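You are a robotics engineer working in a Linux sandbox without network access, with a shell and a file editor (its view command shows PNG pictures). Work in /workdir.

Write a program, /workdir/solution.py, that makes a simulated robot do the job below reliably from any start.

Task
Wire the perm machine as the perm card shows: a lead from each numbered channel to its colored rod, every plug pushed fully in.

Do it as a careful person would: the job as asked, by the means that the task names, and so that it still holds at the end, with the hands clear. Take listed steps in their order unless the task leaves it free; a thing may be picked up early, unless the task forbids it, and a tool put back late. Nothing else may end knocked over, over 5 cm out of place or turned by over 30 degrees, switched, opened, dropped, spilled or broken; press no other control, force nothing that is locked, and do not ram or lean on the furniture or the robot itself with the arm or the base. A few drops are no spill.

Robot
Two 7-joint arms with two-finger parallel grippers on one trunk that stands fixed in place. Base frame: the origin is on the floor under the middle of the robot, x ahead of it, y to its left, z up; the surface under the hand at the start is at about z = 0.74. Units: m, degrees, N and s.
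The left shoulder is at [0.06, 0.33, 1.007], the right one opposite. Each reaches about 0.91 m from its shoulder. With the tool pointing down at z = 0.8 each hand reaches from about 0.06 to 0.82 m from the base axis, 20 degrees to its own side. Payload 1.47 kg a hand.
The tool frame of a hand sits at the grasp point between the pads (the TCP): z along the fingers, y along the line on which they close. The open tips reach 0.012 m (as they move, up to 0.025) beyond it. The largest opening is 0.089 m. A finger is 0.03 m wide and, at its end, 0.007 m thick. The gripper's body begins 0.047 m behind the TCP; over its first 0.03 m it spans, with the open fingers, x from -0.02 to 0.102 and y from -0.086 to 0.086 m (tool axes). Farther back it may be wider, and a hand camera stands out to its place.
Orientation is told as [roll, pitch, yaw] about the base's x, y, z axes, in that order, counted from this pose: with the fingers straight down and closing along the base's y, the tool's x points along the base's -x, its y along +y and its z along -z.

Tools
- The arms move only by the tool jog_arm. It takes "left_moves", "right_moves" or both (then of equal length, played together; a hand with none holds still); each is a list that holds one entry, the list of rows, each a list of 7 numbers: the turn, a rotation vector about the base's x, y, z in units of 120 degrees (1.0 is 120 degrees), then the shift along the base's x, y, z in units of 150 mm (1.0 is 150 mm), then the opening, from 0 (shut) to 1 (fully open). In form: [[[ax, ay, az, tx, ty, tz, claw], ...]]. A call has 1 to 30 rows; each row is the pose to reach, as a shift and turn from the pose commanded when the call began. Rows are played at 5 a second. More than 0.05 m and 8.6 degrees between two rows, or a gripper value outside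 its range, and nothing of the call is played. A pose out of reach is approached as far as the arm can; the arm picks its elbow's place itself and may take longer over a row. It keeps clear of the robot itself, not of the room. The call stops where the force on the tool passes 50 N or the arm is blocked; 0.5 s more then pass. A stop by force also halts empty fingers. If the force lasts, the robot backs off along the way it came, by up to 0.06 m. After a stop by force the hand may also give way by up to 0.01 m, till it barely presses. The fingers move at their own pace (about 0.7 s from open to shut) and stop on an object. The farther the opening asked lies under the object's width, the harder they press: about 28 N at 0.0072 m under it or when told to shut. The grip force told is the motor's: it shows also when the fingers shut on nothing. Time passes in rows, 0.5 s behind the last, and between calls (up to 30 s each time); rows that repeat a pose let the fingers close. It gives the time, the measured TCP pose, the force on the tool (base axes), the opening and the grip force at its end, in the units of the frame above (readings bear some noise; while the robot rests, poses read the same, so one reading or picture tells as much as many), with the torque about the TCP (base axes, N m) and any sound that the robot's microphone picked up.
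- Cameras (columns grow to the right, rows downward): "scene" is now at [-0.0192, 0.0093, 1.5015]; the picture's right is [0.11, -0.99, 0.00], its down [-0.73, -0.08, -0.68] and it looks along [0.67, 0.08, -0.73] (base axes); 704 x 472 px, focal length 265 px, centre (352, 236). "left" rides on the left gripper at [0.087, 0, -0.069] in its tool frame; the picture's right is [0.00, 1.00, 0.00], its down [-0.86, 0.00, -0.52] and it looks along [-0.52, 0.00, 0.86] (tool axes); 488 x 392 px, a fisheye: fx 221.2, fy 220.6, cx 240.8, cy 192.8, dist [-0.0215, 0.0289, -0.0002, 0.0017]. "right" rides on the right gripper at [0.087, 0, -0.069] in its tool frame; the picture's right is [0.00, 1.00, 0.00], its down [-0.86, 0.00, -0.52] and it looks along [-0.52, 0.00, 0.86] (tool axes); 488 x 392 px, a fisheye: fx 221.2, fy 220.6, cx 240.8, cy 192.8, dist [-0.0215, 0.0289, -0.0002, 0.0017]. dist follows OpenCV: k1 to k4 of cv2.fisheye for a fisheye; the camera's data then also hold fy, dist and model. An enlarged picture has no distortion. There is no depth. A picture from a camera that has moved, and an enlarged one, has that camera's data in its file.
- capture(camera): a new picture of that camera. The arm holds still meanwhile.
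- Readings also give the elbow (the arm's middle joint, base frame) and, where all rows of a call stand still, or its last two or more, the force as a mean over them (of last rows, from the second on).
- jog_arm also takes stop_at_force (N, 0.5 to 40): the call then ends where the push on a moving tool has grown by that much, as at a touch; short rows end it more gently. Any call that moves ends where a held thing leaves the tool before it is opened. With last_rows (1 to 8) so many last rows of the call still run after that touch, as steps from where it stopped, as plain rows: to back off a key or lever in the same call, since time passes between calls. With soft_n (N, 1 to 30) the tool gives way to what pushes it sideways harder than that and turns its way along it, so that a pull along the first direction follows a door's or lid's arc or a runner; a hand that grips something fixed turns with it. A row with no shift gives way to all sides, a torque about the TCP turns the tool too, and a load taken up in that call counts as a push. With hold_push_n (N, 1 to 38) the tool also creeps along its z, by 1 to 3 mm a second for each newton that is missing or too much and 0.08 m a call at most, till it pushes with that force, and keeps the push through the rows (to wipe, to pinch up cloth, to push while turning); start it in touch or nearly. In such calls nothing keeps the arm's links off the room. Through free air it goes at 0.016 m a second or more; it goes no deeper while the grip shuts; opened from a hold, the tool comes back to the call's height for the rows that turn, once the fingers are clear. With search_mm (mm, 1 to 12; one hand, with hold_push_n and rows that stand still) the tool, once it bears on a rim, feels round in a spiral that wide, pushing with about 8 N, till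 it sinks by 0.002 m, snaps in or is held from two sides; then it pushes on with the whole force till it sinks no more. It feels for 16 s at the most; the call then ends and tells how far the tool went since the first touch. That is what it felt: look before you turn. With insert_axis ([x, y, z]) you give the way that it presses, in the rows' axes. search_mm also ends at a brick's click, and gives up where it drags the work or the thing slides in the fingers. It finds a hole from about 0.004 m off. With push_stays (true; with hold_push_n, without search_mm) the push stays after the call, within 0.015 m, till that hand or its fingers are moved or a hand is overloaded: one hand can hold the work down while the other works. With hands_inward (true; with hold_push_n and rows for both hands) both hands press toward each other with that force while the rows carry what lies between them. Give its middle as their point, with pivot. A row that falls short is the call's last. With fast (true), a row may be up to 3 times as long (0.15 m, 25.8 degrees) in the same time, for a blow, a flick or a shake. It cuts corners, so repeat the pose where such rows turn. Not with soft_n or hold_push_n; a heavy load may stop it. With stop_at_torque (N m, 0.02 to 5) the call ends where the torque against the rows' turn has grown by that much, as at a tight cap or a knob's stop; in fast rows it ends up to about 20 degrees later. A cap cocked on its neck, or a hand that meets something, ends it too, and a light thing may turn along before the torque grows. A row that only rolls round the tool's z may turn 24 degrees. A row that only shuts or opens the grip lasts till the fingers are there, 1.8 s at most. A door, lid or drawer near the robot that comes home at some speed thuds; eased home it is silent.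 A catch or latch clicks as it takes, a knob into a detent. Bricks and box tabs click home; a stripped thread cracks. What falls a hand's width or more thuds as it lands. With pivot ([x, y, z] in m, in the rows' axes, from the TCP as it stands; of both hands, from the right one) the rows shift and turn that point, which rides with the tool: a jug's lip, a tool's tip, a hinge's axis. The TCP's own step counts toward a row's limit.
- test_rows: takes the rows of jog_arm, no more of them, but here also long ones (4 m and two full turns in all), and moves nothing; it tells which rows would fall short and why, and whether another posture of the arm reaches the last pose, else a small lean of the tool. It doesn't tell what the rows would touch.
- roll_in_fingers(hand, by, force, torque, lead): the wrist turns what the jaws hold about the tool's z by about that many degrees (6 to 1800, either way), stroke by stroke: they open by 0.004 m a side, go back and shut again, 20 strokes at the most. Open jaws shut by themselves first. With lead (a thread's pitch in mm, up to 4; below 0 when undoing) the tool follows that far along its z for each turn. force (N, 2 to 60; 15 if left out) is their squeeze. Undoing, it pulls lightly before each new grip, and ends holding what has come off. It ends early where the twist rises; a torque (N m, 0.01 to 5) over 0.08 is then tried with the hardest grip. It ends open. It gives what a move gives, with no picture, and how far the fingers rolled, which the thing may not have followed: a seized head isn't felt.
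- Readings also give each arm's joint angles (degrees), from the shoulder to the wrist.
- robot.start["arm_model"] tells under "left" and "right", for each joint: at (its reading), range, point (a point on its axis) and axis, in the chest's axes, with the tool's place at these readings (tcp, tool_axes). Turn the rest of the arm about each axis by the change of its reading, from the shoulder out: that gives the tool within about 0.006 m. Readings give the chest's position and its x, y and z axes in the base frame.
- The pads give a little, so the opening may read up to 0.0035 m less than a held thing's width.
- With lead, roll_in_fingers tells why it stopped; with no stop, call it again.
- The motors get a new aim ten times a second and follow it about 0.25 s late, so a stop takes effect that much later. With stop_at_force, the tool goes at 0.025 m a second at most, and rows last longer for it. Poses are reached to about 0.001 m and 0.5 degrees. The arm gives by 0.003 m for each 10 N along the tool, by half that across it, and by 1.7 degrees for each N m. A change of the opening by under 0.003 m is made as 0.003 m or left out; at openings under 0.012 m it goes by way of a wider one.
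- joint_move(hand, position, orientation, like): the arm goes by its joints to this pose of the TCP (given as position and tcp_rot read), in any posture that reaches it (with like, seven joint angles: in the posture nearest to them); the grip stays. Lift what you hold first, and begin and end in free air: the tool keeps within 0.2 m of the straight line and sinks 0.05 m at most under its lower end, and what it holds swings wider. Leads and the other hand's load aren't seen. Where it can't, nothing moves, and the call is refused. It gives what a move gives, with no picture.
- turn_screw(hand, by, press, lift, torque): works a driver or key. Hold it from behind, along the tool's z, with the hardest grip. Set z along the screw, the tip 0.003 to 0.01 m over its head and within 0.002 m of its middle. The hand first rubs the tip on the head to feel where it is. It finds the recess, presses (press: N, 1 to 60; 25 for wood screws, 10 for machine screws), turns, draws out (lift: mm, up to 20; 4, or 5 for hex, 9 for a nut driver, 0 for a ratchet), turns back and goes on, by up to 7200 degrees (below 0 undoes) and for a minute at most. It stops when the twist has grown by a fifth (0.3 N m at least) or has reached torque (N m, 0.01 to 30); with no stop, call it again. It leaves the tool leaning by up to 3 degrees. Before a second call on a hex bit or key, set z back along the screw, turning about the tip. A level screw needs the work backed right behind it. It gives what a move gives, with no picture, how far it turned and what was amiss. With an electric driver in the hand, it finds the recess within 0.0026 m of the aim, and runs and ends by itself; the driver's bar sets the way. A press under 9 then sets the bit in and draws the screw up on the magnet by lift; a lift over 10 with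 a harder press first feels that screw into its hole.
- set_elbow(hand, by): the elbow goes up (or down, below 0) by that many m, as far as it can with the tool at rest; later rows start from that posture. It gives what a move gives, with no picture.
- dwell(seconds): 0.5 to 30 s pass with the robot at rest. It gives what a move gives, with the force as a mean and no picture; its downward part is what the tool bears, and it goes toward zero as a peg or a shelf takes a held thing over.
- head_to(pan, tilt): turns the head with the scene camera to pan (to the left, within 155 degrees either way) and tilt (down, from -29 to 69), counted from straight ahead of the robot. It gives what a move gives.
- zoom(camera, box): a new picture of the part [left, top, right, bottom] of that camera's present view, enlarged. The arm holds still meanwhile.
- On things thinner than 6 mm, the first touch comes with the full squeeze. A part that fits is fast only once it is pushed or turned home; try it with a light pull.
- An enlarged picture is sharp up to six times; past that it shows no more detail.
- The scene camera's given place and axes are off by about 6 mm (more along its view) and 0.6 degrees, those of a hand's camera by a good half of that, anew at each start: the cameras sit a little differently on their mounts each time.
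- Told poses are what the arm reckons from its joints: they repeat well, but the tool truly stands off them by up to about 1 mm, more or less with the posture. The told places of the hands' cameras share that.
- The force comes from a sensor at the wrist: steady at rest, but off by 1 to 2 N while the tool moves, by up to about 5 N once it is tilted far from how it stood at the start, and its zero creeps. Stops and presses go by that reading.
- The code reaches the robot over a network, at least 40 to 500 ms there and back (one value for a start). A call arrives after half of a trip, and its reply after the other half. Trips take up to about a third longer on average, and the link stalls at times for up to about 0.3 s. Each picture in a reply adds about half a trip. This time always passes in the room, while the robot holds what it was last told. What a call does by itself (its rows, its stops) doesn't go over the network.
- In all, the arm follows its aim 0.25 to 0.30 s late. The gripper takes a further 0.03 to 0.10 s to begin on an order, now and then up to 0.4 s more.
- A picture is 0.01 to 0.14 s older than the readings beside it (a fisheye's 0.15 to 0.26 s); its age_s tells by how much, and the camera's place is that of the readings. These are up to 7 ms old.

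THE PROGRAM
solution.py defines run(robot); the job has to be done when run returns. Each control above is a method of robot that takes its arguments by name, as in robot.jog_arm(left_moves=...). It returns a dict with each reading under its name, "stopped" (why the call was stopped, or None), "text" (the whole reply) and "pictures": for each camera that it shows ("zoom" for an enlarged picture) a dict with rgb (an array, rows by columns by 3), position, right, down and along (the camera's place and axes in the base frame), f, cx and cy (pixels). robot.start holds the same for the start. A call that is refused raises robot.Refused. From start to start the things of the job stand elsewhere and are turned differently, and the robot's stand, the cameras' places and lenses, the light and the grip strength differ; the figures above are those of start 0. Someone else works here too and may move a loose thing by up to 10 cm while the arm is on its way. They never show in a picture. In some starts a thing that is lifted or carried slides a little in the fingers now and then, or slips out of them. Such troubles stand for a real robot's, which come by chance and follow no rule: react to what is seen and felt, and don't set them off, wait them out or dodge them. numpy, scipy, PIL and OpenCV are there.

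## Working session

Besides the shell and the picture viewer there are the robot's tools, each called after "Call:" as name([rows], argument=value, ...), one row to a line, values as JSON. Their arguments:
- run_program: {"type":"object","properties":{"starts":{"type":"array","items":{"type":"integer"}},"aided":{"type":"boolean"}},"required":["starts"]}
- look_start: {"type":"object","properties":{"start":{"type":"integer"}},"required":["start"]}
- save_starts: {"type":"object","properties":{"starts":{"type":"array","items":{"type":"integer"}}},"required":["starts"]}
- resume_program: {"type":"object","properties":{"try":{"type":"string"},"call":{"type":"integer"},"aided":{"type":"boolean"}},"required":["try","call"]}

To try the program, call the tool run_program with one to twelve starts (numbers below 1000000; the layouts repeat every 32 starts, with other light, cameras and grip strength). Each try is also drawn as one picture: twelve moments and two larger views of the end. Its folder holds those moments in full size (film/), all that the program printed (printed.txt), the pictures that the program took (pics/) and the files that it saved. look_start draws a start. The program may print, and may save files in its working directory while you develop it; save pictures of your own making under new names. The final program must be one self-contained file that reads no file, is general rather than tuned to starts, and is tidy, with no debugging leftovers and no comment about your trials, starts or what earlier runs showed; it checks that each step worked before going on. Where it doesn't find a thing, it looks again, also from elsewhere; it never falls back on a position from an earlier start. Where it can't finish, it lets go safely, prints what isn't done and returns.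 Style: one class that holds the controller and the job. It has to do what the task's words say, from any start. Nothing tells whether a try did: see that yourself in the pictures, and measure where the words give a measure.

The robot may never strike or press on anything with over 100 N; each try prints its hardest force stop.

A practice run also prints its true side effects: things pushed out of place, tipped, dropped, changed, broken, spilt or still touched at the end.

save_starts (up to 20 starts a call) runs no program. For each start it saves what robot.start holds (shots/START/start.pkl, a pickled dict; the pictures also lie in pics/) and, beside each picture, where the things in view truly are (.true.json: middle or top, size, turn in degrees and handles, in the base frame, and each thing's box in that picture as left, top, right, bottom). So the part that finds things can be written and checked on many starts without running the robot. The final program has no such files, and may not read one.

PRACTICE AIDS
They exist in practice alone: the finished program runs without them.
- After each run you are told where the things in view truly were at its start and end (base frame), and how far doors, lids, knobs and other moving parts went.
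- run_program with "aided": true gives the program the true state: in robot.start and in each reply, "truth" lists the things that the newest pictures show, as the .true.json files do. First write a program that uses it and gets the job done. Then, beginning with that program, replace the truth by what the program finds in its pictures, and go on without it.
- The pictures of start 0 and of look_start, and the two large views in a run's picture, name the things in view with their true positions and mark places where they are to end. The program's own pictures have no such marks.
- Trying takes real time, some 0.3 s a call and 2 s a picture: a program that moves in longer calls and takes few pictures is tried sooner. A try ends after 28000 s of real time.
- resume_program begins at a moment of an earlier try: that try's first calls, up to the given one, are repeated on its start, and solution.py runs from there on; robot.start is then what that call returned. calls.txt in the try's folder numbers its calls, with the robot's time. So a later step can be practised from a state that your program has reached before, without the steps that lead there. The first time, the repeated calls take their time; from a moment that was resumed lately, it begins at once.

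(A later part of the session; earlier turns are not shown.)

```bash
cd /workdir && ls && cat build.sh && cat devbase.py && cat src/00_head.py
```

```text
__pycache__
base.py
build.sh
core.py
devbase.py
ex.py
geo.py
last.sh
mont.py
pics
runs
shots
solution.py
src
start0
t1.py
t2.py
t3.py
vis.py
#!/bin/bash
cd /workdir
if [ "$1" = final ]; then cat src/*.py > solution.py; else cat src/*.py devbase.py "$@" > solution.py; fi
cat src/*.py > core.py; python3 -m py_compile solution.py

# ---------------- development only
import pickle, time, traceback
_f=open('log.txt','w')
np.set_printoptions(precision=4,suppress=True,linewidth=220)
def say(*a):
    print(*a,file=_f); _f.flush()
def extra(r): return [l for l in r['text'].split('\n') if not l.startswith(('left','right','chest','head','clock'))]
"""Wire the perm machine: one lead from each channel to the rod that the perm card names.

The left hand serves the channels and the right hand the rods. For each lead both hands
take a plug, prove with a light tug that the two belong together, and push them home.
"""
from itertools import product
from types import SimpleNamespace as Record

import cv2
import numpy as np
from scipy import ndimage
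from scipy.optimize import least_squares, linear_sum_assignment
from scipy.spatial.transform import Rotation

HANDS = ("left", "right")
OUTWARD = {"left": 1.0, "right": -1.0}
UP = np.array([0.0, 0.0, 1.0])
TOOL_DOWN = np.diag([-1.0, 1.0, -1.0])

# Sizes of the equipment, in m.
TABLE = 0.74
JACKS = 7
JACK_HEIGHT = 0.04
MACHINE_HEIGHT = 0.12
PLUG_RADIUS = 0.007
SHOULDER = 0.014        # from the middle of a plug's body to either end of the body
PIN = 0.010
TAIL = 0.024            # from the middle of a plug's body to where the cord begins
FULL_OPENING = 0.0888
FINGER_HALF = 0.015
FINGER_TIP = 0.0255     # beyond the TCP, near the opening that holds a plug

LEAN = 35.0             # degrees; lets the hand's camera look straight down on the plug


class PermWiring:
    """The controller and the job."""

    class Setback(Exception):
        """A step did not work; the job goes on from a fresh look at the table."""

    def __init__(self, robot):
        self.robot = robot
        self.reply = robot.start
        self.aim = {hand: self.pose(hand) for hand in HANDS}
        self.opening = {hand: self.width(hand) for hand in HANDS}
        self.held = dict.fromkeys(HANDS)
        self.mount = {camera: np.zeros(6) for camera in HANDS + ("scene",)}
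        self.rows = {}
        self.rod_of = []
        self.seated = {hand: set() for hand in HANDS}
        self.table_colour = {}
        self.cord_length = None
        self.table = None

    # ------------------------------------------------------------------ geometry

    @staticmethod
    def way(heading):
        """The level unit vector of a heading in degrees."""
        return np.array([np.cos(np.radians(heading)), np.sin(np.radians(heading)), 0.0])

    @staticmethod
    def heading(vector):
        return float(np.degrees(np.arctan2(vector[1], vector[0])))

    @staticmethod
    def wrap(angle):
        return (angle + 180.0) % 360.0 - 180.0

    @staticmethod
    def turn(vector):
        """The matrix of a rotation vector in degrees."""
        return Rotation.from_rotvec(vector, degrees=True).as_matrix()

    @staticmethod
    def turn_between(start, end):
        return Rotation.from_matrix(end @ start.T).as_rotvec(degrees=True)

    def tool(self, heading, lean=LEAN, roll=0.0):
        """Tool axes with the camera's side toward a heading and the fingers leaning that way."""
        ahead, lean = self.way(heading), np.radians(lean)
        x = ahead * np.cos(lean) + UP * np.sin(lean)
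        z = ahead * np.sin(lean) - UP * np.cos(lean)
        return self.turn(ahead * roll) @ np.column_stack([x, np.cross(z, x), z])

    @staticmethod
    def hand_points(opening):
        """Points on the hull of the hand, in tool axes."""
        pad, knuckle = opening / 2, 0.053 + 0.42 * opening
        # Each part runs from one cross-section (x from, x to, y from, y to, z) to another.
        parts = [((-FINGER_HALF, FINGER_HALF, pad, pad + 0.007, FINGER_TIP),
                  (-FINGER_HALF, FINGER_HALF, pad, pad + 0.007, -0.015)),
                 ((-0.012, 0.012, pad, pad + 0.013, 0.015), (-0.015, 0.015, pad, pad + 0.018, -0.021)),
                 ((-0.009, 0.009, pad, pad + 0.018, -0.018), (-0.009, 0.009, 0.03, knuckle, -0.042)),
                 ((-0.009, 0.009, 0.03, knuckle, -0.042), (-0.009, 0.009, 0.03, 0.052, -0.075)),
                 ((-0.022, 0.022, 0.0, 0.051, -0.047), (-0.030, 0.030, 0.0, 0.051, -0.10)),
                 ((-0.030, 0.030, 0.0, 0.051, -0.10), (-0.038, 0.038, 0.0, 0.046, -0.15)),
                 ((-0.040, 0.040, 0.0, 0.055, -0.15), (-0.060, 0.060, 0.0, 0.060, -0.22)),
                 ((0.070, 0.102, 0.0, 0.014, -0.055), (0.070, 0.102, 0.0, 0.014, -0.095))]
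        grid = np.array(list(product(np.linspace(0, 1, 5), repeat=3)))
        u, v, t = grid[(np.abs(grid - 0.5) == 0.5).sum(1) >= 2].T
        points = []
        for near, far in parts:
            x0, x1, y0, y1, z = np.outer(near, 1 - t) + np.outer(far, t)
            points.append(np.column_stack([x0 + (x1 - x0) * u, y0 + (y1 - y0) * v, z]))
        points = np.vstack(points)
        return np.vstack([points, points * [1, -1, 1]])

    def clearance(self, points):
        """How far points (..., n, 3) keep from the machine, the rack and the seated plugs."""
        least = np.full(points.shape[:-2], np.inf)
        for hand, row in self.rows.items():
            half = np.linalg.norm(row.jacks[0] - row.jacks[-1]) / 2
            if hand == "left":
                blocks = [(row.middle, 0.0, 0.2, half + 0.036, MACHINE_HEIGHT)]
            else:
                blocks = [(row.middle, 0.0, 0.2, half + 0.015, JACK_HEIGHT + 0.015),
                          (row.middle, -0.004, 0.2, half + 0.024, 0.012)]
            blocks += [(row.jacks[k], -SHOULDER - TAIL, 0.0, PLUG_RADIUS, JACK_HEIGHT + PLUG_RADIUS)
                       for k in self.seated[hand]]
            for origin, front, back, side, top in blocks:
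                deep = (points - origin) @ self.way(row.heading)
                across = (points - origin) @ self.way(row.heading + 90)
                gaps = np.stack([np.maximum(front - deep, deep - back), np.abs(across) - side,
                                 points[..., 2] - TABLE - top])
                gap = np.linalg.norm(np.maximum(gaps, 0), axis=0) + np.minimum(gaps.max(0), 0)
                least = np.minimum(least, gap.min(-1))
        return least

    def room(self, place, axes, opening):
        return float(self.clearance(place + self.hand_points(opening) @ axes.T))
```

```bash
cd /workdir && cat src/10_motion.py src/20_pictures.py
```

```text
    # ------------------------------------------------------------------ motion

    def pose(self, hand):
        turned = Rotation.from_euler("xyz", self.reply[hand + "_tcp_rot"], degrees=True)
        return np.array(self.reply[hand + "_position"], float), turned.as_matrix() @ TOOL_DOWN

    def force(self, hand):
        return np.array(self.reply[hand + "_ft_force"], float)

    def width(self, hand):
        return float(self.reply[hand + "_gripper_width"])

    def play(self, paths, **options):
        """One jog_arm call through the poses listed for each hand; tells whether it ran to its end."""
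        moves = {}
        for hand, path in paths.items():
            place, axes = self.aim[hand]
            claw = float(np.clip(self.opening[hand] / FULL_OPENING, 0, 1))
            moves[hand + "_moves"] = [[[*map(float, self.turn_between(axes, r) / 120),
                                        *map(float, (p - place) / 0.15), claw] for p, r in path]]
        self.reply = self.robot.jog_arm(**moves, **options)
        finished = not self.reply["stopped"]
        for hand, path in paths.items():
            self.aim[hand] = path[-1] if finished else self.pose(hand)
        lost = [hand for hand in HANDS if self.held[hand] and self.width(hand) < 0.009]
        for hand in lost:
            self.held[hand] = None
        if lost:
            raise self.Setback("a plug slipped out of the fingers")
        return finished

    def between(self, start, end, shares):
        spin = self.turn_between(start[1], end[1])
        return [(start[0] + (end[0] - start[0]) * s, self.turn(spin * s) @ start[1]) for s in shares]

    def move(self, goals, step=0.04, rows=1, **options):
        """Take the hands along straight lines to their goals (place, axes)."""
        start = {hand: self.aim[hand] for hand in goals}
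        for hand, (place, axes) in goals.items():
            rows = max(rows, np.linalg.norm(place - start[hand][0]) / step,
                       np.linalg.norm(self.turn_between(start[hand][1], axes)) / 7.0)
        shares = np.linspace(0, 1, int(np.ceil(rows)) + 1)[1:]
        for first in range(0, len(shares), 30):
            paths = {hand: self.between(start[hand], goal, shares[first:first + 30])
                     for hand, goal in goals.items()}
            if not self.play(paths, **options):
                return False
        return True

    def arrived(self, hand, goal):
        place, axes = self.pose(hand)
        return (np.linalg.norm(place - goal[0]) < 0.004
                and np.linalg.norm(self.turn_between(axes, goal[1])) < 2.5)

    def go(self, goals, **options):
        """A move through free air that has to arrive."""
        self.move(goals, **options)
        short = [hand for hand, goal in goals.items() if not self.arrived(hand, goal)]
        for hand in short:
            self.aim[hand] = self.pose(hand)
        if short:
            raise self.Setback(f"the {short[0]} hand did not get where it was sent")

    def shifted(self, hand, shift):
        return self.aim[hand][0] + shift, self.aim[hand][1]

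    def grip(self, hand, opening):
        self.opening[hand] = opening
        self.play({hand: [self.aim[hand]] * 2})

    def line_is_free(self, hand, start, end, margin):
        opening = max(self.opening[hand], self.width(hand))
        rooms = [self.room(*pose, opening) for pose in self.between(start, end, np.linspace(0, 1, 16))]
        return min(rooms) >= min(margin, rooms[0], rooms[-1]) - 0.001

    def travel(self, goals, **options):
        """Go to the goals, rising first and sinking last where the equipment is in the way."""
        for lift in np.arange(0, 0.2, 0.02):
            level = {hand: min(self.aim[hand][0][2], goal[0][2]) + lift for hand, goal in goals.items()}
            legs = {hand: [(np.append(p[:2], max(p[2], level[hand])), r) for p, r in (self.aim[hand], goal)]
                    for hand, goal in goals.items()}
            if all(self.line_is_free(hand, *leg, 0.015) for hand, leg in legs.items()):
                break
        for stage in ({h: leg[0] for h, leg in legs.items()}, {h: leg[1] for h, leg in legs.items()}, goals):
            if any(np.linalg.norm(p - self.aim[h][0]) > 1e-4 or not np.allclose(r, self.aim[h][1], atol=1e-3)
                   for h, (p, r) in stage.items()):
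                self.go(stage, **options)

    def reposture(self, hand, goal):
        """Go by the joints to a pose high above the table, ending with the elbow up."""
        angles = Rotation.from_matrix(goal[1] @ TOOL_DOWN).as_euler("xyz", degrees=True)
        self.reply = self.robot.joint_move(hand=hand, position=goal[0].tolist(), orientation=angles.tolist(),
                                           like=[-25, -25, 0, 120, 0, 40, 0])
        self.aim[hand] = goal if self.arrived(hand, goal) else self.pose(hand)

    def parking(self, hand):
        """A pose in which the arm does not hide the table from the head's camera."""
        return np.array([0.36, 0.015 + 0.515 * OUTWARD[hand], 1.02]), self.tool(10 * OUTWARD[hand], 30)

    # ------------------------------------------------------------------ pictures

    def view(self, camera, picture):
        """A picture with its camera's place and axes (right, down, along) as they are told."""
        return Record(camera=camera, rgb=picture["rgb"], f=picture["f"],
                      centre=np.array([picture["cx"], picture["cy"]]),
                      place=np.array(picture["position"], float),
                      axes=np.column_stack([picture[name] for name in ("right", "down", "along")]))

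    def zoom(self, camera, box):
        reply = self.robot.zoom(camera=camera, box=[int(edge) for edge in box])
        return self.view(camera, reply["pictures"]["zoom"])

    def eye(self, view, mount=None):
        """The place and axes of a view's camera, corrected for how it sits on its mount."""
        mount = self.mount[view.camera] if mount is None else mount
        return view.place + view.axes @ mount[:3], view.axes @ self.turn(mount[3:])

    def project(self, view, points, mount=None):
        place, axes = self.eye(view, mount)
        local = (points - place) @ axes
        return view.centre + view.f * local[..., :2] / np.maximum(local[..., 2:], 1e-3)

    def sheet(self, views, middle, right, down, size, grain):
        """Lay pictures on a plane; grain is the size of a pixel there."""
        columns, lines = (int(length / grain) | 1 for length in size)
        sheet = Record(right=right, down=down, grain=grain, eye=self.eye(views[0])[0],
                       origin=middle - (right * (columns - 1) + down * (lines - 1)) * grain / 2)
        points = self.point(sheet, np.dstack(np.meshgrid(np.arange(columns), np.arange(lines))))
        total, weights = np.zeros((lines, columns, 3), np.float32), np.zeros((lines, columns), np.float32)
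        for view in views:
            pixels = np.float32(self.project(view, points) - 0.5)
            inside = np.minimum(pixels, np.array(view.rgb.shape[1::-1]) - 1 - pixels).min(2)
            weight = np.clip(inside, 0, 30) ** 2
            total += weight[..., None] * cv2.remap(np.float32(view.rgb), pixels, None, cv2.INTER_LINEAR)
            weights += weight
        sheet.seen, sheet.rgb = weights > 0, total / np.maximum(weights, 1e-6)[..., None]
        return sheet

    def level_sheet(self, views, middle, heading, size, grain):
        """A view from above, with the heading pointing up."""
        return self.sheet(views, middle, self.way(heading - 90), -self.way(heading), size, grain)

    @staticmethod
    def point(sheet, pixels):
        pixels = np.asarray(pixels, float)
        return sheet.origin + sheet.grain * (pixels[..., :1] * sheet.right + pixels[..., 1:] * sheet.down)

    @staticmethod
    def pixel(sheet, points):
        offset = points - sheet.origin
        return np.stack([offset @ sheet.right, offset @ sheet.down], -1) / sheet.grain

    @staticmethod
    def sample(image, pixels):
        return ndimage.map_coordinates(image, [pixels[..., 1], pixels[..., 0]], order=1, mode="nearest")

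    @staticmethod
    def around(image, radius):
        """The image as it is at twelve places on a circle round each pixel."""
        return np.array([cv2.warpAffine(image, np.float32([[1, 0, radius * np.cos(a)], [0, 1, radius * np.sin(a)]]),
                                        image.shape[::-1]) for a in np.arange(12) * np.pi / 6])

    def spots(self, image, radius, blur):
        """How much darker each pixel is than the darkest part of a circle round it."""
        level = np.log(cv2.GaussianBlur(image, (0, 0), blur) + 10)
        return np.sort(self.around(level, radius), 0)[:4].mean(0) - level

    def scene_views(self, points, span=0.62):
        """Enlarged pictures from the head that together cover the points."""
        whole = self.view("scene", self.robot.capture(camera="scene")["pictures"]["scene"])
        frame = np.array(whole.rgb.shape[1::-1], float)
        pixels = np.clip(self.project(whole, points), 0, frame)
        tile = np.minimum(frame / frame[0] * whole.f * span, frame)
        low, high = pixels.min(0), pixels.max(0)
        counts = np.maximum(np.ceil((high - low - 0.08 * tile) / (0.92 * tile)), 1).astype(int)
        starts = [np.linspace(a, b - t, n) if n > 1 else [(a + b - t) / 2]
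                  for a, b, t, n in zip(low, high, tile, counts)]
        corners = [np.clip(corner, 0, frame - tile) for corner in product(*starts)]
        return [self.zoom("scene", [*corner, *(corner + tile)]) for corner in corners]
```

```bash
cd /workdir && cat src/30_equipment.py src/90_tail.py; ls runs; cat vis.py
```

```text
    # ------------------------------------------------------------------ machine, rods and card

    @staticmethod
    def even_row(points, values, spans, slack):
        """The strongest set of JACKS evenly spaced points, from left to right, or None."""
        best, found, shares = 0.0, None, np.linspace(0, 1, JACKS)[:, None]
        for start in points:
            offsets = points - start
            lengths = np.linalg.norm(offsets, axis=1)
            for offset in offsets[(lengths > spans[0]) & (lengths < spans[1]) & (offsets[:, 0] > abs(offsets[:, 1]))]:
                distances = np.linalg.norm((start + shares * offset)[:, None] - points, axis=2)
                nearest, errors = distances.argmin(1), distances.min(1) / slack
                score = np.exp(np.log(values[nearest]).mean() - (errors ** 2).mean())
                if errors.max() < 1 and score > best:
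                    best, found = score, nearest
        return found

    def row_of(self, jacks):
        return Record(jacks=jacks, middle=jacks.mean(0), heading=self.heading(jacks[0] - jacks[-1]) - 90)

    def spot_rows(self, views):
        """The jacks of the machine (dark discs) and of the rods (dark dots in colour), roughly."""
        sheet = self.level_sheet(views, np.array([0.65, 0.05, TABLE + JACK_HEIGHT]), 0, (1.3, 0.6), 0.001)
        smooth = cv2.GaussianBlur(sheet.rgb, (0, 0), 1)
        coloured = np.median(self.around(1 - smooth.min(2) / (smooth.max(2) + 1), 6), 0) > 0.12
        rows = {}
        for hand, score in (("left", self.spots(sheet.rgb.mean(2), 12, 3.0)),
                            ("right", self.spots(sheet.rgb.max(2), 6, 1.2) * coloured)):
            lines, columns = np.nonzero((score == ndimage.maximum_filter(score, 9)) & (score > 0.2))
            order = np.argsort(-score[lines, columns])[:200]
            pixels = np.column_stack([columns, lines])[order]
            found = self.even_row(pixels, score[lines, columns][order], (180, 330), 5)
            if found is None:
                return None
            rows[hand] = self.row_of(self.point(sheet, pixels[found]))
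        return rows

    def read_card(self, views, rods):
        """For each channel, counted from the left as it is numbered, which rod has the card's colour."""
        ahead, right = self.way(rods.heading), self.way(rods.heading - 90)
        sheet = self.sheet(views, rods.middle + ahead * 0.18 + UP * 0.06, right, -UP, (0.8, 0.3), 0.001)
        level = np.log(cv2.GaussianBlur(sheet.rgb, (0, 0), 0.8) + 15)
        slope = np.hypot(cv2.Sobel(level, -1, 1, 0), cv2.Sobel(level, -1, 0, 1)).max(2) / 8
        for limit in (0.035, 0.05, 0.025):
            labels, _ = ndimage.label(ndimage.binary_opening((slope < limit) & sheet.seen, iterations=2))
            patches = []
            for k, box in enumerate(ndimage.find_objects(labels), 1):
                inside = labels[box] == k
                pixels = np.argwhere(inside)[:, ::-1] + [box[1].start, box[0].start]
                middle, size, _ = cv2.minAreaRect(np.float32(pixels))
                if (6 < min(size) < 40 and 40 < max(size) < 130 and inside.shape[0] > inside.shape[1]
                        and len(pixels) > 0.8 * size[0] * size[1]):
                    patches.append((middle, len(pixels), np.median(sheet.rgb[box][inside], 0)))
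            if len(patches) < JACKS:
                continue
            middles, areas, colours = map(np.array, zip(*patches))
            tints = np.log(colours + 15) - np.log(colours + 15).mean(1, keepdims=True)
            unlike = np.linalg.norm(tints - np.median(tints, 0), axis=1) + 0.02
            found = self.even_row(middles, areas * unlike, (180, 420), 9)
            if found is None:
                continue
            top = self.level_sheet(views, rods.middle + ahead * 0.012 + UP * 0.008, rods.heading, (0.4, 0.03), 0.001)
            seen = [np.median(top.rgb[10:21, int(j) - 3:int(j) + 4].reshape(-1, 3), 0)
                    for j in self.pixel(top, rods.jacks)[:, 0]]
            rod_tints = np.log(np.add(seen, 15)) - np.log(np.add(seen, 15)).mean(1, keepdims=True)
            cost = np.linalg.norm((tints[found] - tints[found].mean(0))[:, None] - (rod_tints - rod_tints.mean(0)), axis=2)
            rod_of = linear_sum_assignment(cost)[1]
            if (cost.argmin(1) == rod_of).sum() >= JACKS - 1:
                return rod_of.tolist()
        return None

    def find_equipment(self):
        area = np.array([[x, y, z] for x, z in ((0.42, TABLE), (0.95, TABLE + 0.2)) for y in (-0.5, 0.55)])
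        for pan, tilt in ((5, 52), (0, 46), (15, 50), (-12, 50)):
            self.reply = self.robot.head_to(pan=pan, tilt=tilt)
            views = self.scene_views(area)
            rows = self.spot_rows(views)
            self.rod_of = rows and self.read_card(views, rows["right"])
            if self.rod_of:
                self.rows = rows
                return [(views[0], row.jacks) for row in rows.values()]
        raise self.Setback("the machine, the rods and the card were not all found")

    def finger_edges(self, hand, views):
        """Where the outline of the open fingertips is seen: points in tool axes, pixels and normals."""
        place, axes = self.pose(hand)
        view = views[-1]
        image = np.median([np.float32(v.rgb[..., 2]) for v in views], 0)
        points, inner = [], []
        for side, t in product((1, -1), np.linspace(0, 1, 7)):
            for (x, y, z), inward in (((FINGER_HALF, 0.0475 + 0.003 * t, 0.012), (0, 0, -1)),
                                      ((FINGER_HALF, 0.0514, 0.009 - 0.005 * t), (0, -1, 0)),
                                      ((0.010 - 0.020 * t, 0.0444, 0.011), (0, 1, 0))):
                points.append([x, y * side, z])
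                inner.append(np.multiply(inward, [1, side, 1]))
        points, inner = np.array(points), np.array(inner)
        runs = np.tile([[0, 1, 0], [0, 0, 1], [1, 0, 0]], (len(points) // 3, 1))

        def at(local, mount):
            return self.project(view, place + local @ axes.T, mount)

        def normals(mount):
            tangent = at(points + runs * 0.001, mount) - at(points, mount)
            normal = tangent[:, ::-1] * [1, -1] / np.linalg.norm(tangent, axis=1, keepdims=True)
            return normal * np.sign(((at(points, mount) - at(points + inner * 0.001, mount)) * normal).sum(1))[:, None]

        normal, smooth = normals(np.zeros(6)), np.log(cv2.GaussianBlur(image, (0, 0), 1.5) + 40)
        trials = [np.append(shift, [0, 0, 0]) for shift in product(np.arange(-0.009, 0.0091, 0.001), repeat=3)]
        pixels = np.array([at(points, mount) for mount in trials]) - 0.5
        contrast = self.sample(smooth, pixels + 2 * normal) - self.sample(smooth, pixels - 2 * normal)
        start = pixels[contrast.mean(1).argmax()]
        steps = np.linspace(-4, 4, 33)
        profile = self.sample(image, start[:, None] + steps[:, None] * normal[:, None])
        low, high = profile[:, :5].mean(1, keepdims=True), profile[:, -5:].mean(1, keepdims=True)
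        edge = 4 - 8 * np.clip((profile - low) / np.maximum(high - low, 1), 0, 1).mean(1)
        good = (high > 1.5 * low)[:, 0]
        return (place + points @ axes.T)[good], (start + edge[:, None] * normal + 0.5)[good], normal[good]

    def jack_marks(self, hand, view, row, reach):
        """Where a view shows the jacks of a row: {index: pixel}."""
        radius = 0.008 if hand == "left" else 0.003
        grain, right = 0.00025, self.way(row.heading - 90)
        sheet = self.sheet([view], row.middle, right, -UP, (0.36, 2 * reach + 0.04), grain)
        level = np.log(sheet.rgb.max(2) + 15)
        distance = np.hypot(*np.mgrid[-48:49, -48:49]) * grain
        disc, rim = distance < radius, (distance > radius) & (distance < radius + 0.003)
        score = cv2.filter2D(level, -1, np.float32(rim / rim.sum() - disc / disc.sum()))
        score *= ndimage.minimum_filter(sheet.seen, int(2 * (radius + 0.003) / grain))
        places, far = np.round(self.pixel(sheet, row.jacks)).astype(int), int(reach / grain)
        windows = np.array([score[i - far:i + far + 1, j - far:j + far + 1] for j, i in places])
        common = ndimage.maximum_filter(windows, (1, 9, 9)).clip(0).sum(0)
        shift = np.array(np.unravel_index(common.argmax(), common.shape))[::-1] - far
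        marks = {}
        for k, (j, i) in enumerate(places + shift):
            near = score[i - 14:i + 15, j - 14:j + 15]
            if near.max() > 0.25 and near.all():
                peak = np.array(ndimage.center_of_mass(np.clip(near - 0.85 * near.max(), 0, None)))[::-1]
                marks[k] = self.project(view, self.point(sheet, peak + [j - 14, i - 14]))
        return marks

    def measure_row(self, hand):
        """Measure a row of jacks, and how the hand's camera sits, from four places before the row."""
        row, views = self.rows[hand], []
        self.opening[hand] = FULL_OPENING
        for across, back in ((0.10, 0.15), (0.035, 0.12), (-0.035, 0.15), (-0.10, 0.12)):
            place = row.middle + self.way(row.heading + 90) * across * OUTWARD[hand] - self.way(row.heading) * back
            self.travel({hand: (place + UP * 0.03, self.tool(row.heading))})
            views.append(self.zoom(hand, [110, 10, 370, 280]))
        points, pixels, normals = self.finger_edges(hand, views)
        shares = np.linspace(0, 1, JACKS)[:, None]

        def jacks(unknown):
            return unknown[6:9] + shares * (unknown[9:12] - unknown[6:9])

        def errors(unknown, marks):
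            fingers = ((self.project(views[-1], points, unknown[:6]) - pixels) * normals).sum(1)
            seen = [self.project(view, jacks(unknown)[k], unknown[:6]) - pixel
                    for view, found in zip(views, marks) for k, pixel in found.items()]
            return np.concatenate([fingers, *seen, unknown[:3] / 0.01, unknown[3:6] / 0.6])

        unknown = np.concatenate([np.zeros(6), row.jacks[0], row.jacks[-1]])
        for reach in (0.018, 0.006):
            marks = [self.jack_marks(hand, view, row, reach) for view in views]
            fit = least_squares(errors, unknown, args=(marks,), loss="soft_l1", f_scale=0.5,
                                x_scale=[0.001] * 3 + [0.2] * 3 + [0.001] * 6)
            unknown = fit.x
            self.mount[hand], row = unknown[:6], self.row_of(jacks(unknown))
        if len(points) < 25 or sum(map(len, marks)) < 12 or np.percentile(np.abs(fit.fun), 80) > 1.5:
            return False
        self.rows[hand] = row
        return True


def run(robot):
    PermWiring(robot).run()
002_start1
003_start0
004_start0
005_start0
006_start0
007_start0
008_start0
009_start0
010_start0
010_start1
010_start2
010_start3
011_start0
012_start12
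012_start14
012_start2
012_start7
from scipy import ndimage as ndi
from scipy.optimize import least_squares, linear_sum_assignment
TABLE=0.74
UP=np.array([0,0,1.])
def way(h): return np.array([np.cos(np.radians(h)),np.sin(np.radians(h)),0.])
class Sheet:
    """pictures laid on a plane"""
    def __init__(s,pics,centre,right,down,size,res):
        s.right,s.down,s.res=np.array(right),np.array(down),res
        w,h=int(size[0]/res)|1,int(size[1]/res)|1
        s.origin=np.array(centre)-s.right*res*(w-1)/2-s.down*res*(h-1)/2
        j,i=np.meshgrid(np.arange(w),np.arange(h))
        X=s.point(np.column_stack([j.ravel(),i.ravel()]))
        s.rgb=np.zeros((h,w,3),np.float32); tot=np.zeros((h,w),np.float32)
        for P in pics:
            uv=(proj(P,X)-0.5).reshape(h,w,2).astype(np.float32); H,W=P['rgb'].shape[:2]
            wt=np.clip(np.minimum(np.minimum(uv[...,0],W-1-uv[...,0]),np.minimum(uv[...,1],H-1-uv[...,1])),0,30)**2
            s.rgb+=wt[...,None]*cv2.remap(P['rgb'].astype(np.float32),uv[...,0],uv[...,1],cv2.INTER_LINEAR); tot+=wt
        s.seen=tot>0; s.rgb/=np.maximum(tot,1e-6)[...,None]; s.eye=np.array(pics[0]['position'])
    def point(s,ji):
        ji=np.asarray(ji,float); return s.origin+s.res*(ji[...,:1]*s.right+ji[...,1:]*s.down)
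    def pixel(s,X):
        d=np.asarray(X)-s.origin; return np.stack([d@s.right,d@s.down],-1)/s.res
def flat(pics,centre,heading,size,res):
    return Sheet(pics,centre,way(heading-90),-way(heading),size,res)
def ring(img,r,n=12):
    h,w=img.shape[:2]
    return np.array([cv2.warpAffine(img,np.float32([[1,0,r*np.cos(a)],[0,1,r*np.sin(a)]]),(w,h)) for a in np.arange(n)*2*np.pi/n])
def spots(V,r,blur):
    L=np.log(cv2.GaussianBlur(V,(0,0),blur)+10)
    return np.sort(ring(L,r),0)[:4].mean(0)-L
def find_row(score,res,floor):
    i,j=np.nonzero((score==ndi.maximum_filter(score,9))&(score>floor))
    o=np.argsort(-score[i,j])[:200]; pts=np.column_stack([j,i])[o].astype(float); val=score[i,j][o]
    best=(0,None); t=np.linspace(0,1,7)[:,None]
    for a in range(len(pts)):
        d=pts-pts[a]; n=np.linalg.norm(d,axis=1)*res
        for b in np.nonzero((n>0.18)&(n<0.33)&(d[:,0]>np.abs(d[:,1])))[0]:
            dist=np.linalg.norm((pts[a]+t*d[b])[:,None]-pts,axis=2)*res
            k=dist.argmin(1); e=dist.min(1)
            if e.max()<0.005:
                sc=np.exp(np.log(val[k]).mean())*np.exp(-(e**2).mean()/0.004**2)
                if sc>best[0]: best=(sc,pts[k])
    return best
def find_jacks(pics,dbg=None):
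    S=flat(pics,[0.62,0.1,TABLE+0.04],0,(1.2,0.6),0.001)
    V=S.rgb.max(2); 
    sm=cv2.GaussianBlur(S.rgb,(0,0),1)
    a=spots(S.rgb.mean(2),12,3.0)
    sat=1-sm.min(2)/(sm.max(2)+1)
    b=spots(V,6,1.2)*(np.median(ring(sat,6),0)>0.12)
    m,r=find_row(a,S.res,0.3),find_row(b,S.res,0.15)
    if dbg is not None: dbg.update(S=S,a=a,b=b,m=m,r=r)
    return [None if x[1] is None else S.point(x[1]) for x in (m,r)]
def table_maps(S,colour):
    """dark (plug), white (cord), bare masks relative to the table's local colour"""
    rgb=cv2.GaussianBlur(S.rgb,(0,0),0.6)+2
    L=np.log(rgb/colour); m=L.mean(2)
    bare=(np.abs(L-m[...,None]).max(2)<0.10)&(np.abs(m)<0.6)&S.seen
    bare=ndi.binary_erosion(bare,iterations=max(1,int(0.002/S.res)))
    k=int(round(0.004/S.res)); sm=lambda a: cv2.resize(cv2.GaussianBlur(cv2.resize(a,None,fx=1/k,fy=1/k,interpolation=cv2.INTER_AREA),(0,0),5),a.shape[::-1])
    w=sm(bare.astype(np.float32)); level=sm(np.float32(bare*m))/(w+1e-3)
    L=L-level[...,None]
    dark=np.clip((0.68-np.exp(L[...,2]))/0.2,0,1)*S.seen
    return np.float32(dark),np.float32(np.clip(L[...,0],-0.3,None)*S.seen),bare
def outline(S,at,heading,grow=0.0):
    """silhouette of a plug lying at 'at', as convex polygons in pixels relative to it"""
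    d=way(heading); n=way(heading+90); v=at-S.eye
    a=np.linspace(0,2*np.pi,16,endpoint=False)[:,None]; out=[]
    for part in (((0.014+grow,0.007),(-0.014-grow,0.007)),((-0.014,0.004),(-0.024-grow,0.0028))):
        X=np.vstack([d*t+(r+grow)*(n*np.cos(a)+UP*np.sin(a)) for t,r in part])
        X=X-X[:,2:]*v/v[2]
        out.append(cv2.convexHull(np.float32(np.column_stack([X@S.right,X@S.down])/S.res))[:,0])
    return out
def stamp(S,at,heading,grow=0.0):
    n=int(0.034/S.res); img=np.zeros(((2*n+1)*4,)*2,np.uint8)
    for p in outline(S,at,heading,grow): cv2.fillConvexPoly(img,np.int32(((p+n+0.5)*4-0.5)*16),255,cv2.LINE_8,4)
    return cv2.resize(img,(2*n+1,)*2,interpolation=cv2.INTER_AREA).astype(np.float32)/255
def template(S,at,heading):
    a=stamp(S,at,heading); b=stamp(S,at,heading,0.003)-a
    return a/a.sum()-0.6*b/b.sum()
def fit_plug(S,dark,at,headings,reach):
    n=int(0.034/S.res)+int(reach/S.res); c=np.round(S.pixel(at))
    patch=cv2.getRectSubPix(dark,(2*n+1,)*2,tuple(c))
    vol=np.array([cv2.matchTemplate(patch,template(S,at,h),cv2.TM_CCORR) for h in headings])
    k=np.array(np.unravel_index(vol.argmax(),vol.shape)); top=vol.max()
    w=np.clip(vol-(top-0.02),0,None)*(ndi.label(vol>top-0.02)[0]==ndi.label(vol>top-0.02)[0][tuple(k)])
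    k=np.array(ndi.center_of_mass(w))
    return S.point(c+k[:0:-1]-(vol.shape[1]-1)/2),float(np.interp(k[0],np.arange(len(headings)),headings)),float(top)
def find_plugs(S,dark,white,zone):
    mid=S.point(np.array(dark.shape[::-1])/2); hs=np.arange(0,360,10)
    dark=dark.copy(); out=[]
    sc=np.max([cv2.filter2D(dark,-1,template(S,mid,h)) for h in hs],0)*zone
    i,j=np.nonzero((sc==ndi.maximum_filter(sc,9))&(sc>0.42))
    for k in np.argsort(-sc[i,j])[:40]:
        at,h,s=fit_plug(S,dark,S.point([j[k],i[k]]),hs,0.008)
        if s<0.45: continue
        at,h,s=fit_plug(S,dark,at,np.arange(-10,11,2)+h,0.003)
        cord=sample(white,S.pixel(at-np.outer(np.linspace(0.027,0.036,4),way(h))[:,None]+np.outer(np.linspace(-0.004,0.004,9),way(h+90)))).max(1).mean()
        if s<0.55 or cord<0.3: continue
        out.append(dict(at=at,heading=h%360,score=s,cord=cord))
        for p in outline(S,at,h): cv2.fillConvexPoly(dark,np.int32(np.round(p+S.pixel(at))),0.2)
    return out
def sample(img,ji):
    return ndi.map_coordinates(img,[ji[...,1],ji[...,0]],order=1,mode='nearest')
def ridges(white,res,n=24):
    r=int(0.009/res); y,x=np.mgrid[-r:r+1,-r:r+1]*res; out=[]
    for a in np.arange(n)*np.pi/n:
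        u,v=x*np.cos(a)+y*np.sin(a),y*np.cos(a)-x*np.sin(a)
        core=np.exp(-(u/0.004)**2/2-(v/0.0010)**2/2); side=np.exp(-(u/0.004)**2/2-(v/0.003)**2/2)
        out.append(cv2.filter2D(white,-1,np.float32(core/core.sum()-0.7*side/side.sum())))
    return np.array(out)
def trace(S,white,plugs,longest=0.70):
    """for each pair of plugs, the cost and length of the smoothest white line between them"""
    R=ridges(white,S.res); top=np.percentile(R.max(0)[white>0.45],75)
    price=np.float32(np.clip(1-R/top,0,1)**2*3); n,H,W=price.shape
    step=0.004/S.res
    ends=np.array([S.pixel(p['at']-way(p['heading'])*0.024) for p in plugs])
    dirs=np.array([np.arctan2(way(p['heading'])@S.down,way(p['heading'])@S.right) for p in plugs])
    turns=np.radians([-24,-14,-7,-3,0,3,7,14,24]); found={}
    for a in range(len(plugs)):
        side=np.array([-np.sin(dirs[a]),np.cos(dirs[a])])
        xy=ends[a]+np.outer(np.arange(-3,4)*0.001/S.res,side); th=np.full(7,dirs[a]+np.pi); cost=np.zeros(7); hist=[]
        for k in range(int(longest/0.004)):
            src=np.repeat(np.arange(len(th)),len(turns)); t=np.tile(turns,len(th))
            th=th[src]+t; xy=xy[src]+step*np.column_stack([np.cos(th),np.sin(th)])
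            j,i=np.clip(np.round(xy),0,[W-1,H-1]).astype(int).T; o=np.round(th*n/np.pi).astype(int)
            cost=cost[src]+price[o%n,i,j]+(t/np.radians(14))**2
            order=np.argsort(cost); key=((i*W+j)*2*n+o%(2*n))[order]
            keep=order[np.unique(key,return_index=True)[1]]
            keep=keep[cost[keep]<cost.min()+25]
            keep=keep[np.argsort(cost[keep])][:1500]
            xy,th,cost=xy[keep],th[keep],cost[keep]; hist.append((xy,src[keep]))
            if k<25: continue
            for b in range(len(plugs)):
                u=np.array([np.cos(dirs[b]),np.sin(dirs[b])]); d=(ends[b]-xy)*S.res
                along,off=d@u,d@[-u[1],u[0]]
                hit=np.nonzero((np.abs(along-0.003)<0.0025)&(np.abs(off)<0.004)&(np.cos(th-dirs[b])>0.75))[0]
                if b!=a and len(hit):
                    c=cost[hit]+(off[hit]/0.002)**2; m=hit[c.argmin()]
                    if c.min()<found.get((a,b),(np.inf,))[0]:
                        path=[]; q=m
                        for pts,back in hist[::-1]: path.append(pts[q]); q=back[q]
                        found[a,b]=(c.min(),(k+1)*0.004+along[m],S.point(np.array(path[::-1])))
    return found
```

```bash
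cd /workdir && cat ex.py; cat t3.py; ls runs/012_start2 runs/012_start2/pics; cat runs/012_start2/log.txt | head -40; cat runs/012_start14/log.txt | head -40; cat mont.py; nproc; free -g
```

```text
def run(robot):
    J=PermWiring(robot); D={'views':[]}
    z=J.zoom
    def zoom(c,b):
        v=z(c,b); v.reply={k:x for k,x in J.reply.items() if k!='pictures'}; D['views'].append(v); return v
    J.zoom=zoom
    try:
        for h in HANDS: J.reposture(h,J.parking(h))
        J.find_equipment(); say(J.rod_of); D['rough']=dict(J.rows)
        for h in HANDS:
            say(h,J.rows[h].jacks[[0,-1]].ravel())
            say(J.measure_row(h),J.rows[h].jacks[[0,-1]].ravel(),J.mount[h],J.reply[h+'_joint angles'])
            D['truth'+h]=J.reply.get('truth')
            J.travel({h:J.parking(h)})
    except Exception: say(traceback.format_exc())
    D['rows']=J.rows; D['mount']=J.mount
    pickle.dump(D,open('log.pkl','wb'))
import sys
exec(open('geo.py').read()); exec(open('vis.py').read())
from scipy.spatial.transform import Rotation as Rot
from mont import mont
L=pickle.load(open(sys.argv[1]+'/log.pkl','rb')); ims=[]
for k,l in enumerate(L[1:]):
    p=np.array(l['last']['left_position']); R=Rot.from_euler('xyz',l['last']['left_tcp_rot'],degrees=True).as_matrix()@np.diag([-1.,1,-1])
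    ax=R[:,1] if k<3 else R[:,0]
    S=Sheet([l['P']],p-R[:,2]*0.12,R[:,2],ax,(0.36,0.22),0.0004)
    im=S.rgb[:,:,::-1].astype(np.uint8).copy()
    for z in np.arange(-0.28,0.05,0.02):
        for y in np.arange(-0.1,0.101,0.02):
            q=tuple(np.round(S.pixel(p+R[:,2]*z+ax*y)).astype(int)); cv2.circle(im,q,2,(0,0,255) if abs(z)>1e-6 and abs(y)>1e-6 else (0,255,0),-1)
        cv2.putText(im,str(int(round(z*1000))),(q[0]-15,q[1]+15),0,0.4,(0,255,255))
    ims.append(im)
mont(ims,'pics/a.png',2)
runs/012_start2:
calls.txt
film
film.png
log.pkl
log.txt
pics
printed.txt
solution.py

runs/012_start2/pics:
000_left.json
000_left.png
000_right.json
000_right.png
000_scene.json
000_scene.png
005_scene.json
005_scene.png
006_zoom.json
006_zoom.png
007_zoom.json
007_zoom.png
008_zoom.json
008_zoom.png
009_zoom.json
009_zoom.png
010_zoom.json
010_zoom.png
011_zoom.json
011_zoom.png
014_zoom.json
014_zoom.png
016_zoom.json
016_zoom.png
018_zoom.json
018_zoom.png
020_zoom.json
020_zoom.png
025_zoom.json
025_zoom.png
028_zoom.json
028_zoom.png
030_zoom.json
030_zoom.png
032_zoom.json
032_zoom.png
[2, 0, 4, 1, 6, 3, 5]
left [0.669 0.329 0.78  0.67  0.088 0.78 ]
False [0.669 0.329 0.78  0.67  0.088 0.78 ] [-0.0035  0.0705  0.002  37.8367  0.4235 -0.0588] [78.0, 29.4, -44.3, 137.0, 28.0, -6.7, 14.2]
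right [ 0.671 -0.033  0.78   0.672 -0.275  0.78 ]
Traceback (most recent call last):
  File "solution.py", line 508, in run
    say(J.measure_row(h),J.rows[h].jacks[[0,-1]].ravel(),J.mount[h],J.reply[h+'_joint angles'])
        ~~~~~~~~~~~~~^^^
  File "solution.py", line 476, in measure_row
    marks = [self.jack_marks(hand, view, row, reach) for view in views]
             ~~~~~~~~~~~~~~~^^^^^^^^^^^^^^^^^^^^^^^^
  File "solution.py", line 449, in jack_marks
    if near.max() > 0.25 and near.all():
       ~~~~~~~~^^
ValueError: zero-size array to reduction operation maximum which has no identity

[2, 0, 4, 1, 6, 3, 5]
left [0.575 0.387 0.78  0.575 0.143 0.78 ]
Traceback (most recent call last):
  File "solution.py", line 508, in run
    say(J.measure_row(h),J.rows[h].jacks[[0,-1]].ravel(),J.mount[h],J.reply[h+'_joint angles'])
        ~~~~~~~~~~~~~^^^
  File "solution.py", line 476, in measure_row
    marks = [self.jack_marks(hand, view, row, reach) for view in views]
             ~~~~~~~~~~~~~~~^^^^^^^^^^^^^^^^^^^^^^^^
  File "solution.py", line 443, in jack_marks
    windows = np.array([score[i - far:i + far + 1, j - far:j + far + 1] for j, i in places])
ValueError: setting an array element with a sequence. The requested array has an inhomogeneous shape after 1 dimensions. The detected shape was (7,) + inhomogeneous part.

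import sys, cv2, numpy as np
def mont(files,out,cols=3,scale=1.0,label=True):
    ims=[cv2.imread(f) if isinstance(f,str) else f for f in files]
    if scale!=1: ims=[cv2.resize(i,None,fx=scale,fy=scale,interpolation=cv2.INTER_AREA if scale<1 else cv2.INTER_CUBIC) for i in ims]
    h=max(i.shape[0] for i in ims); w=max(i.shape[1] for i in ims)
    rows=(len(ims)+cols-1)//cols
    a=np.zeros((rows*h,cols*w,3),np.uint8)
    for k,i in enumerate(ims):
        a[k//cols*h:k//cols*h+i.shape[0],k%cols*w:k%cols*w+i.shape[1]]=i
        if label and isinstance(files[k],str): cv2.putText(a,files[k].split('/')[-1],(k%cols*w+3,k//cols*h+14),0,0.45,(0,255,255),1)
    cv2.imwrite(out,a)
if __name__=='__main__':
    mont(sys.argv[4:],sys.argv[1],int(sys.argv[2]),float(sys.argv[3]))
2
               total        used        free      shared  buff/cache   available
Mem:               3           0           3           0           0           3
Swap:              0           0           0
```

```bash
cd /workdir && python3 mont.py pics/a.png 4 0.7 runs/012_start2/pics/0{14,16,18,20,25,28,30,32}_zoom.png; python3 -c "
import cv2; print(cv2.imread('runs/012_start2/pics/014_zoom.png').shape)"; cat runs/012_start2/pics/014_zoom.json; cat runs/012_start{7,12}/log.txt
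```

```text
(488, 488, 3)
{"position": [0.5488, 0.3069, 0.9152], "right": [0.0047, -1.0, -0.002], "down": [-0.9975, -0.0045, -0.0713], "along": [0.0713, 0.0022, -0.9975], "f": 267.0, "cx": 245.9, "cy": 351.9, "age_s": 0.258}[2, 0, 4, 1, 6, 3, 5]
left [0.557 0.374 0.78  0.555 0.136 0.78 ]
True [0.5592 0.3734 0.7769 0.5589 0.1338 0.777 ] [ 0.0017 -0.0023 -0.0047 -1.1976  0.1634 -0.1327] [80.2, 12.3, -31.9, 156.0, 63.4, -21.9, -16.1]
right [ 0.555  0.018  0.78   0.553 -0.218  0.78 ]
True [ 0.5597  0.0152  0.7779  0.5597 -0.2249  0.7775] [-0.0041  0.0003  0.0023 -0.1053 -0.0444  0.1639] [45.3, 13.8, 0.2, 134.0, -76.3, 25.2, 115.2]
[2, 0, 4, 1, 6, 3, 5]
left [0.611 0.433 0.78  0.611 0.19  0.78 ]
True [0.6124 0.424  0.7782 0.6103 0.1839 0.779 ] [-0.0044 -0.0004  0.0027  0.0832 -0.2633  0.1388] [157.5, -24.1, -121.8, 148.4, 66.8, -39.1, -45.3]
right [ 0.611  0.068  0.78   0.612 -0.174  0.78 ]
True [ 0.6096  0.0651  0.7802  0.6101 -0.175   0.7787] [-0.0027 -0.0007 -0.0038 -0.0937 -0.162   0.2115] [-90.1, -32.7, 133.2, 125.1, -24.0, 9.4, 75.6]
```

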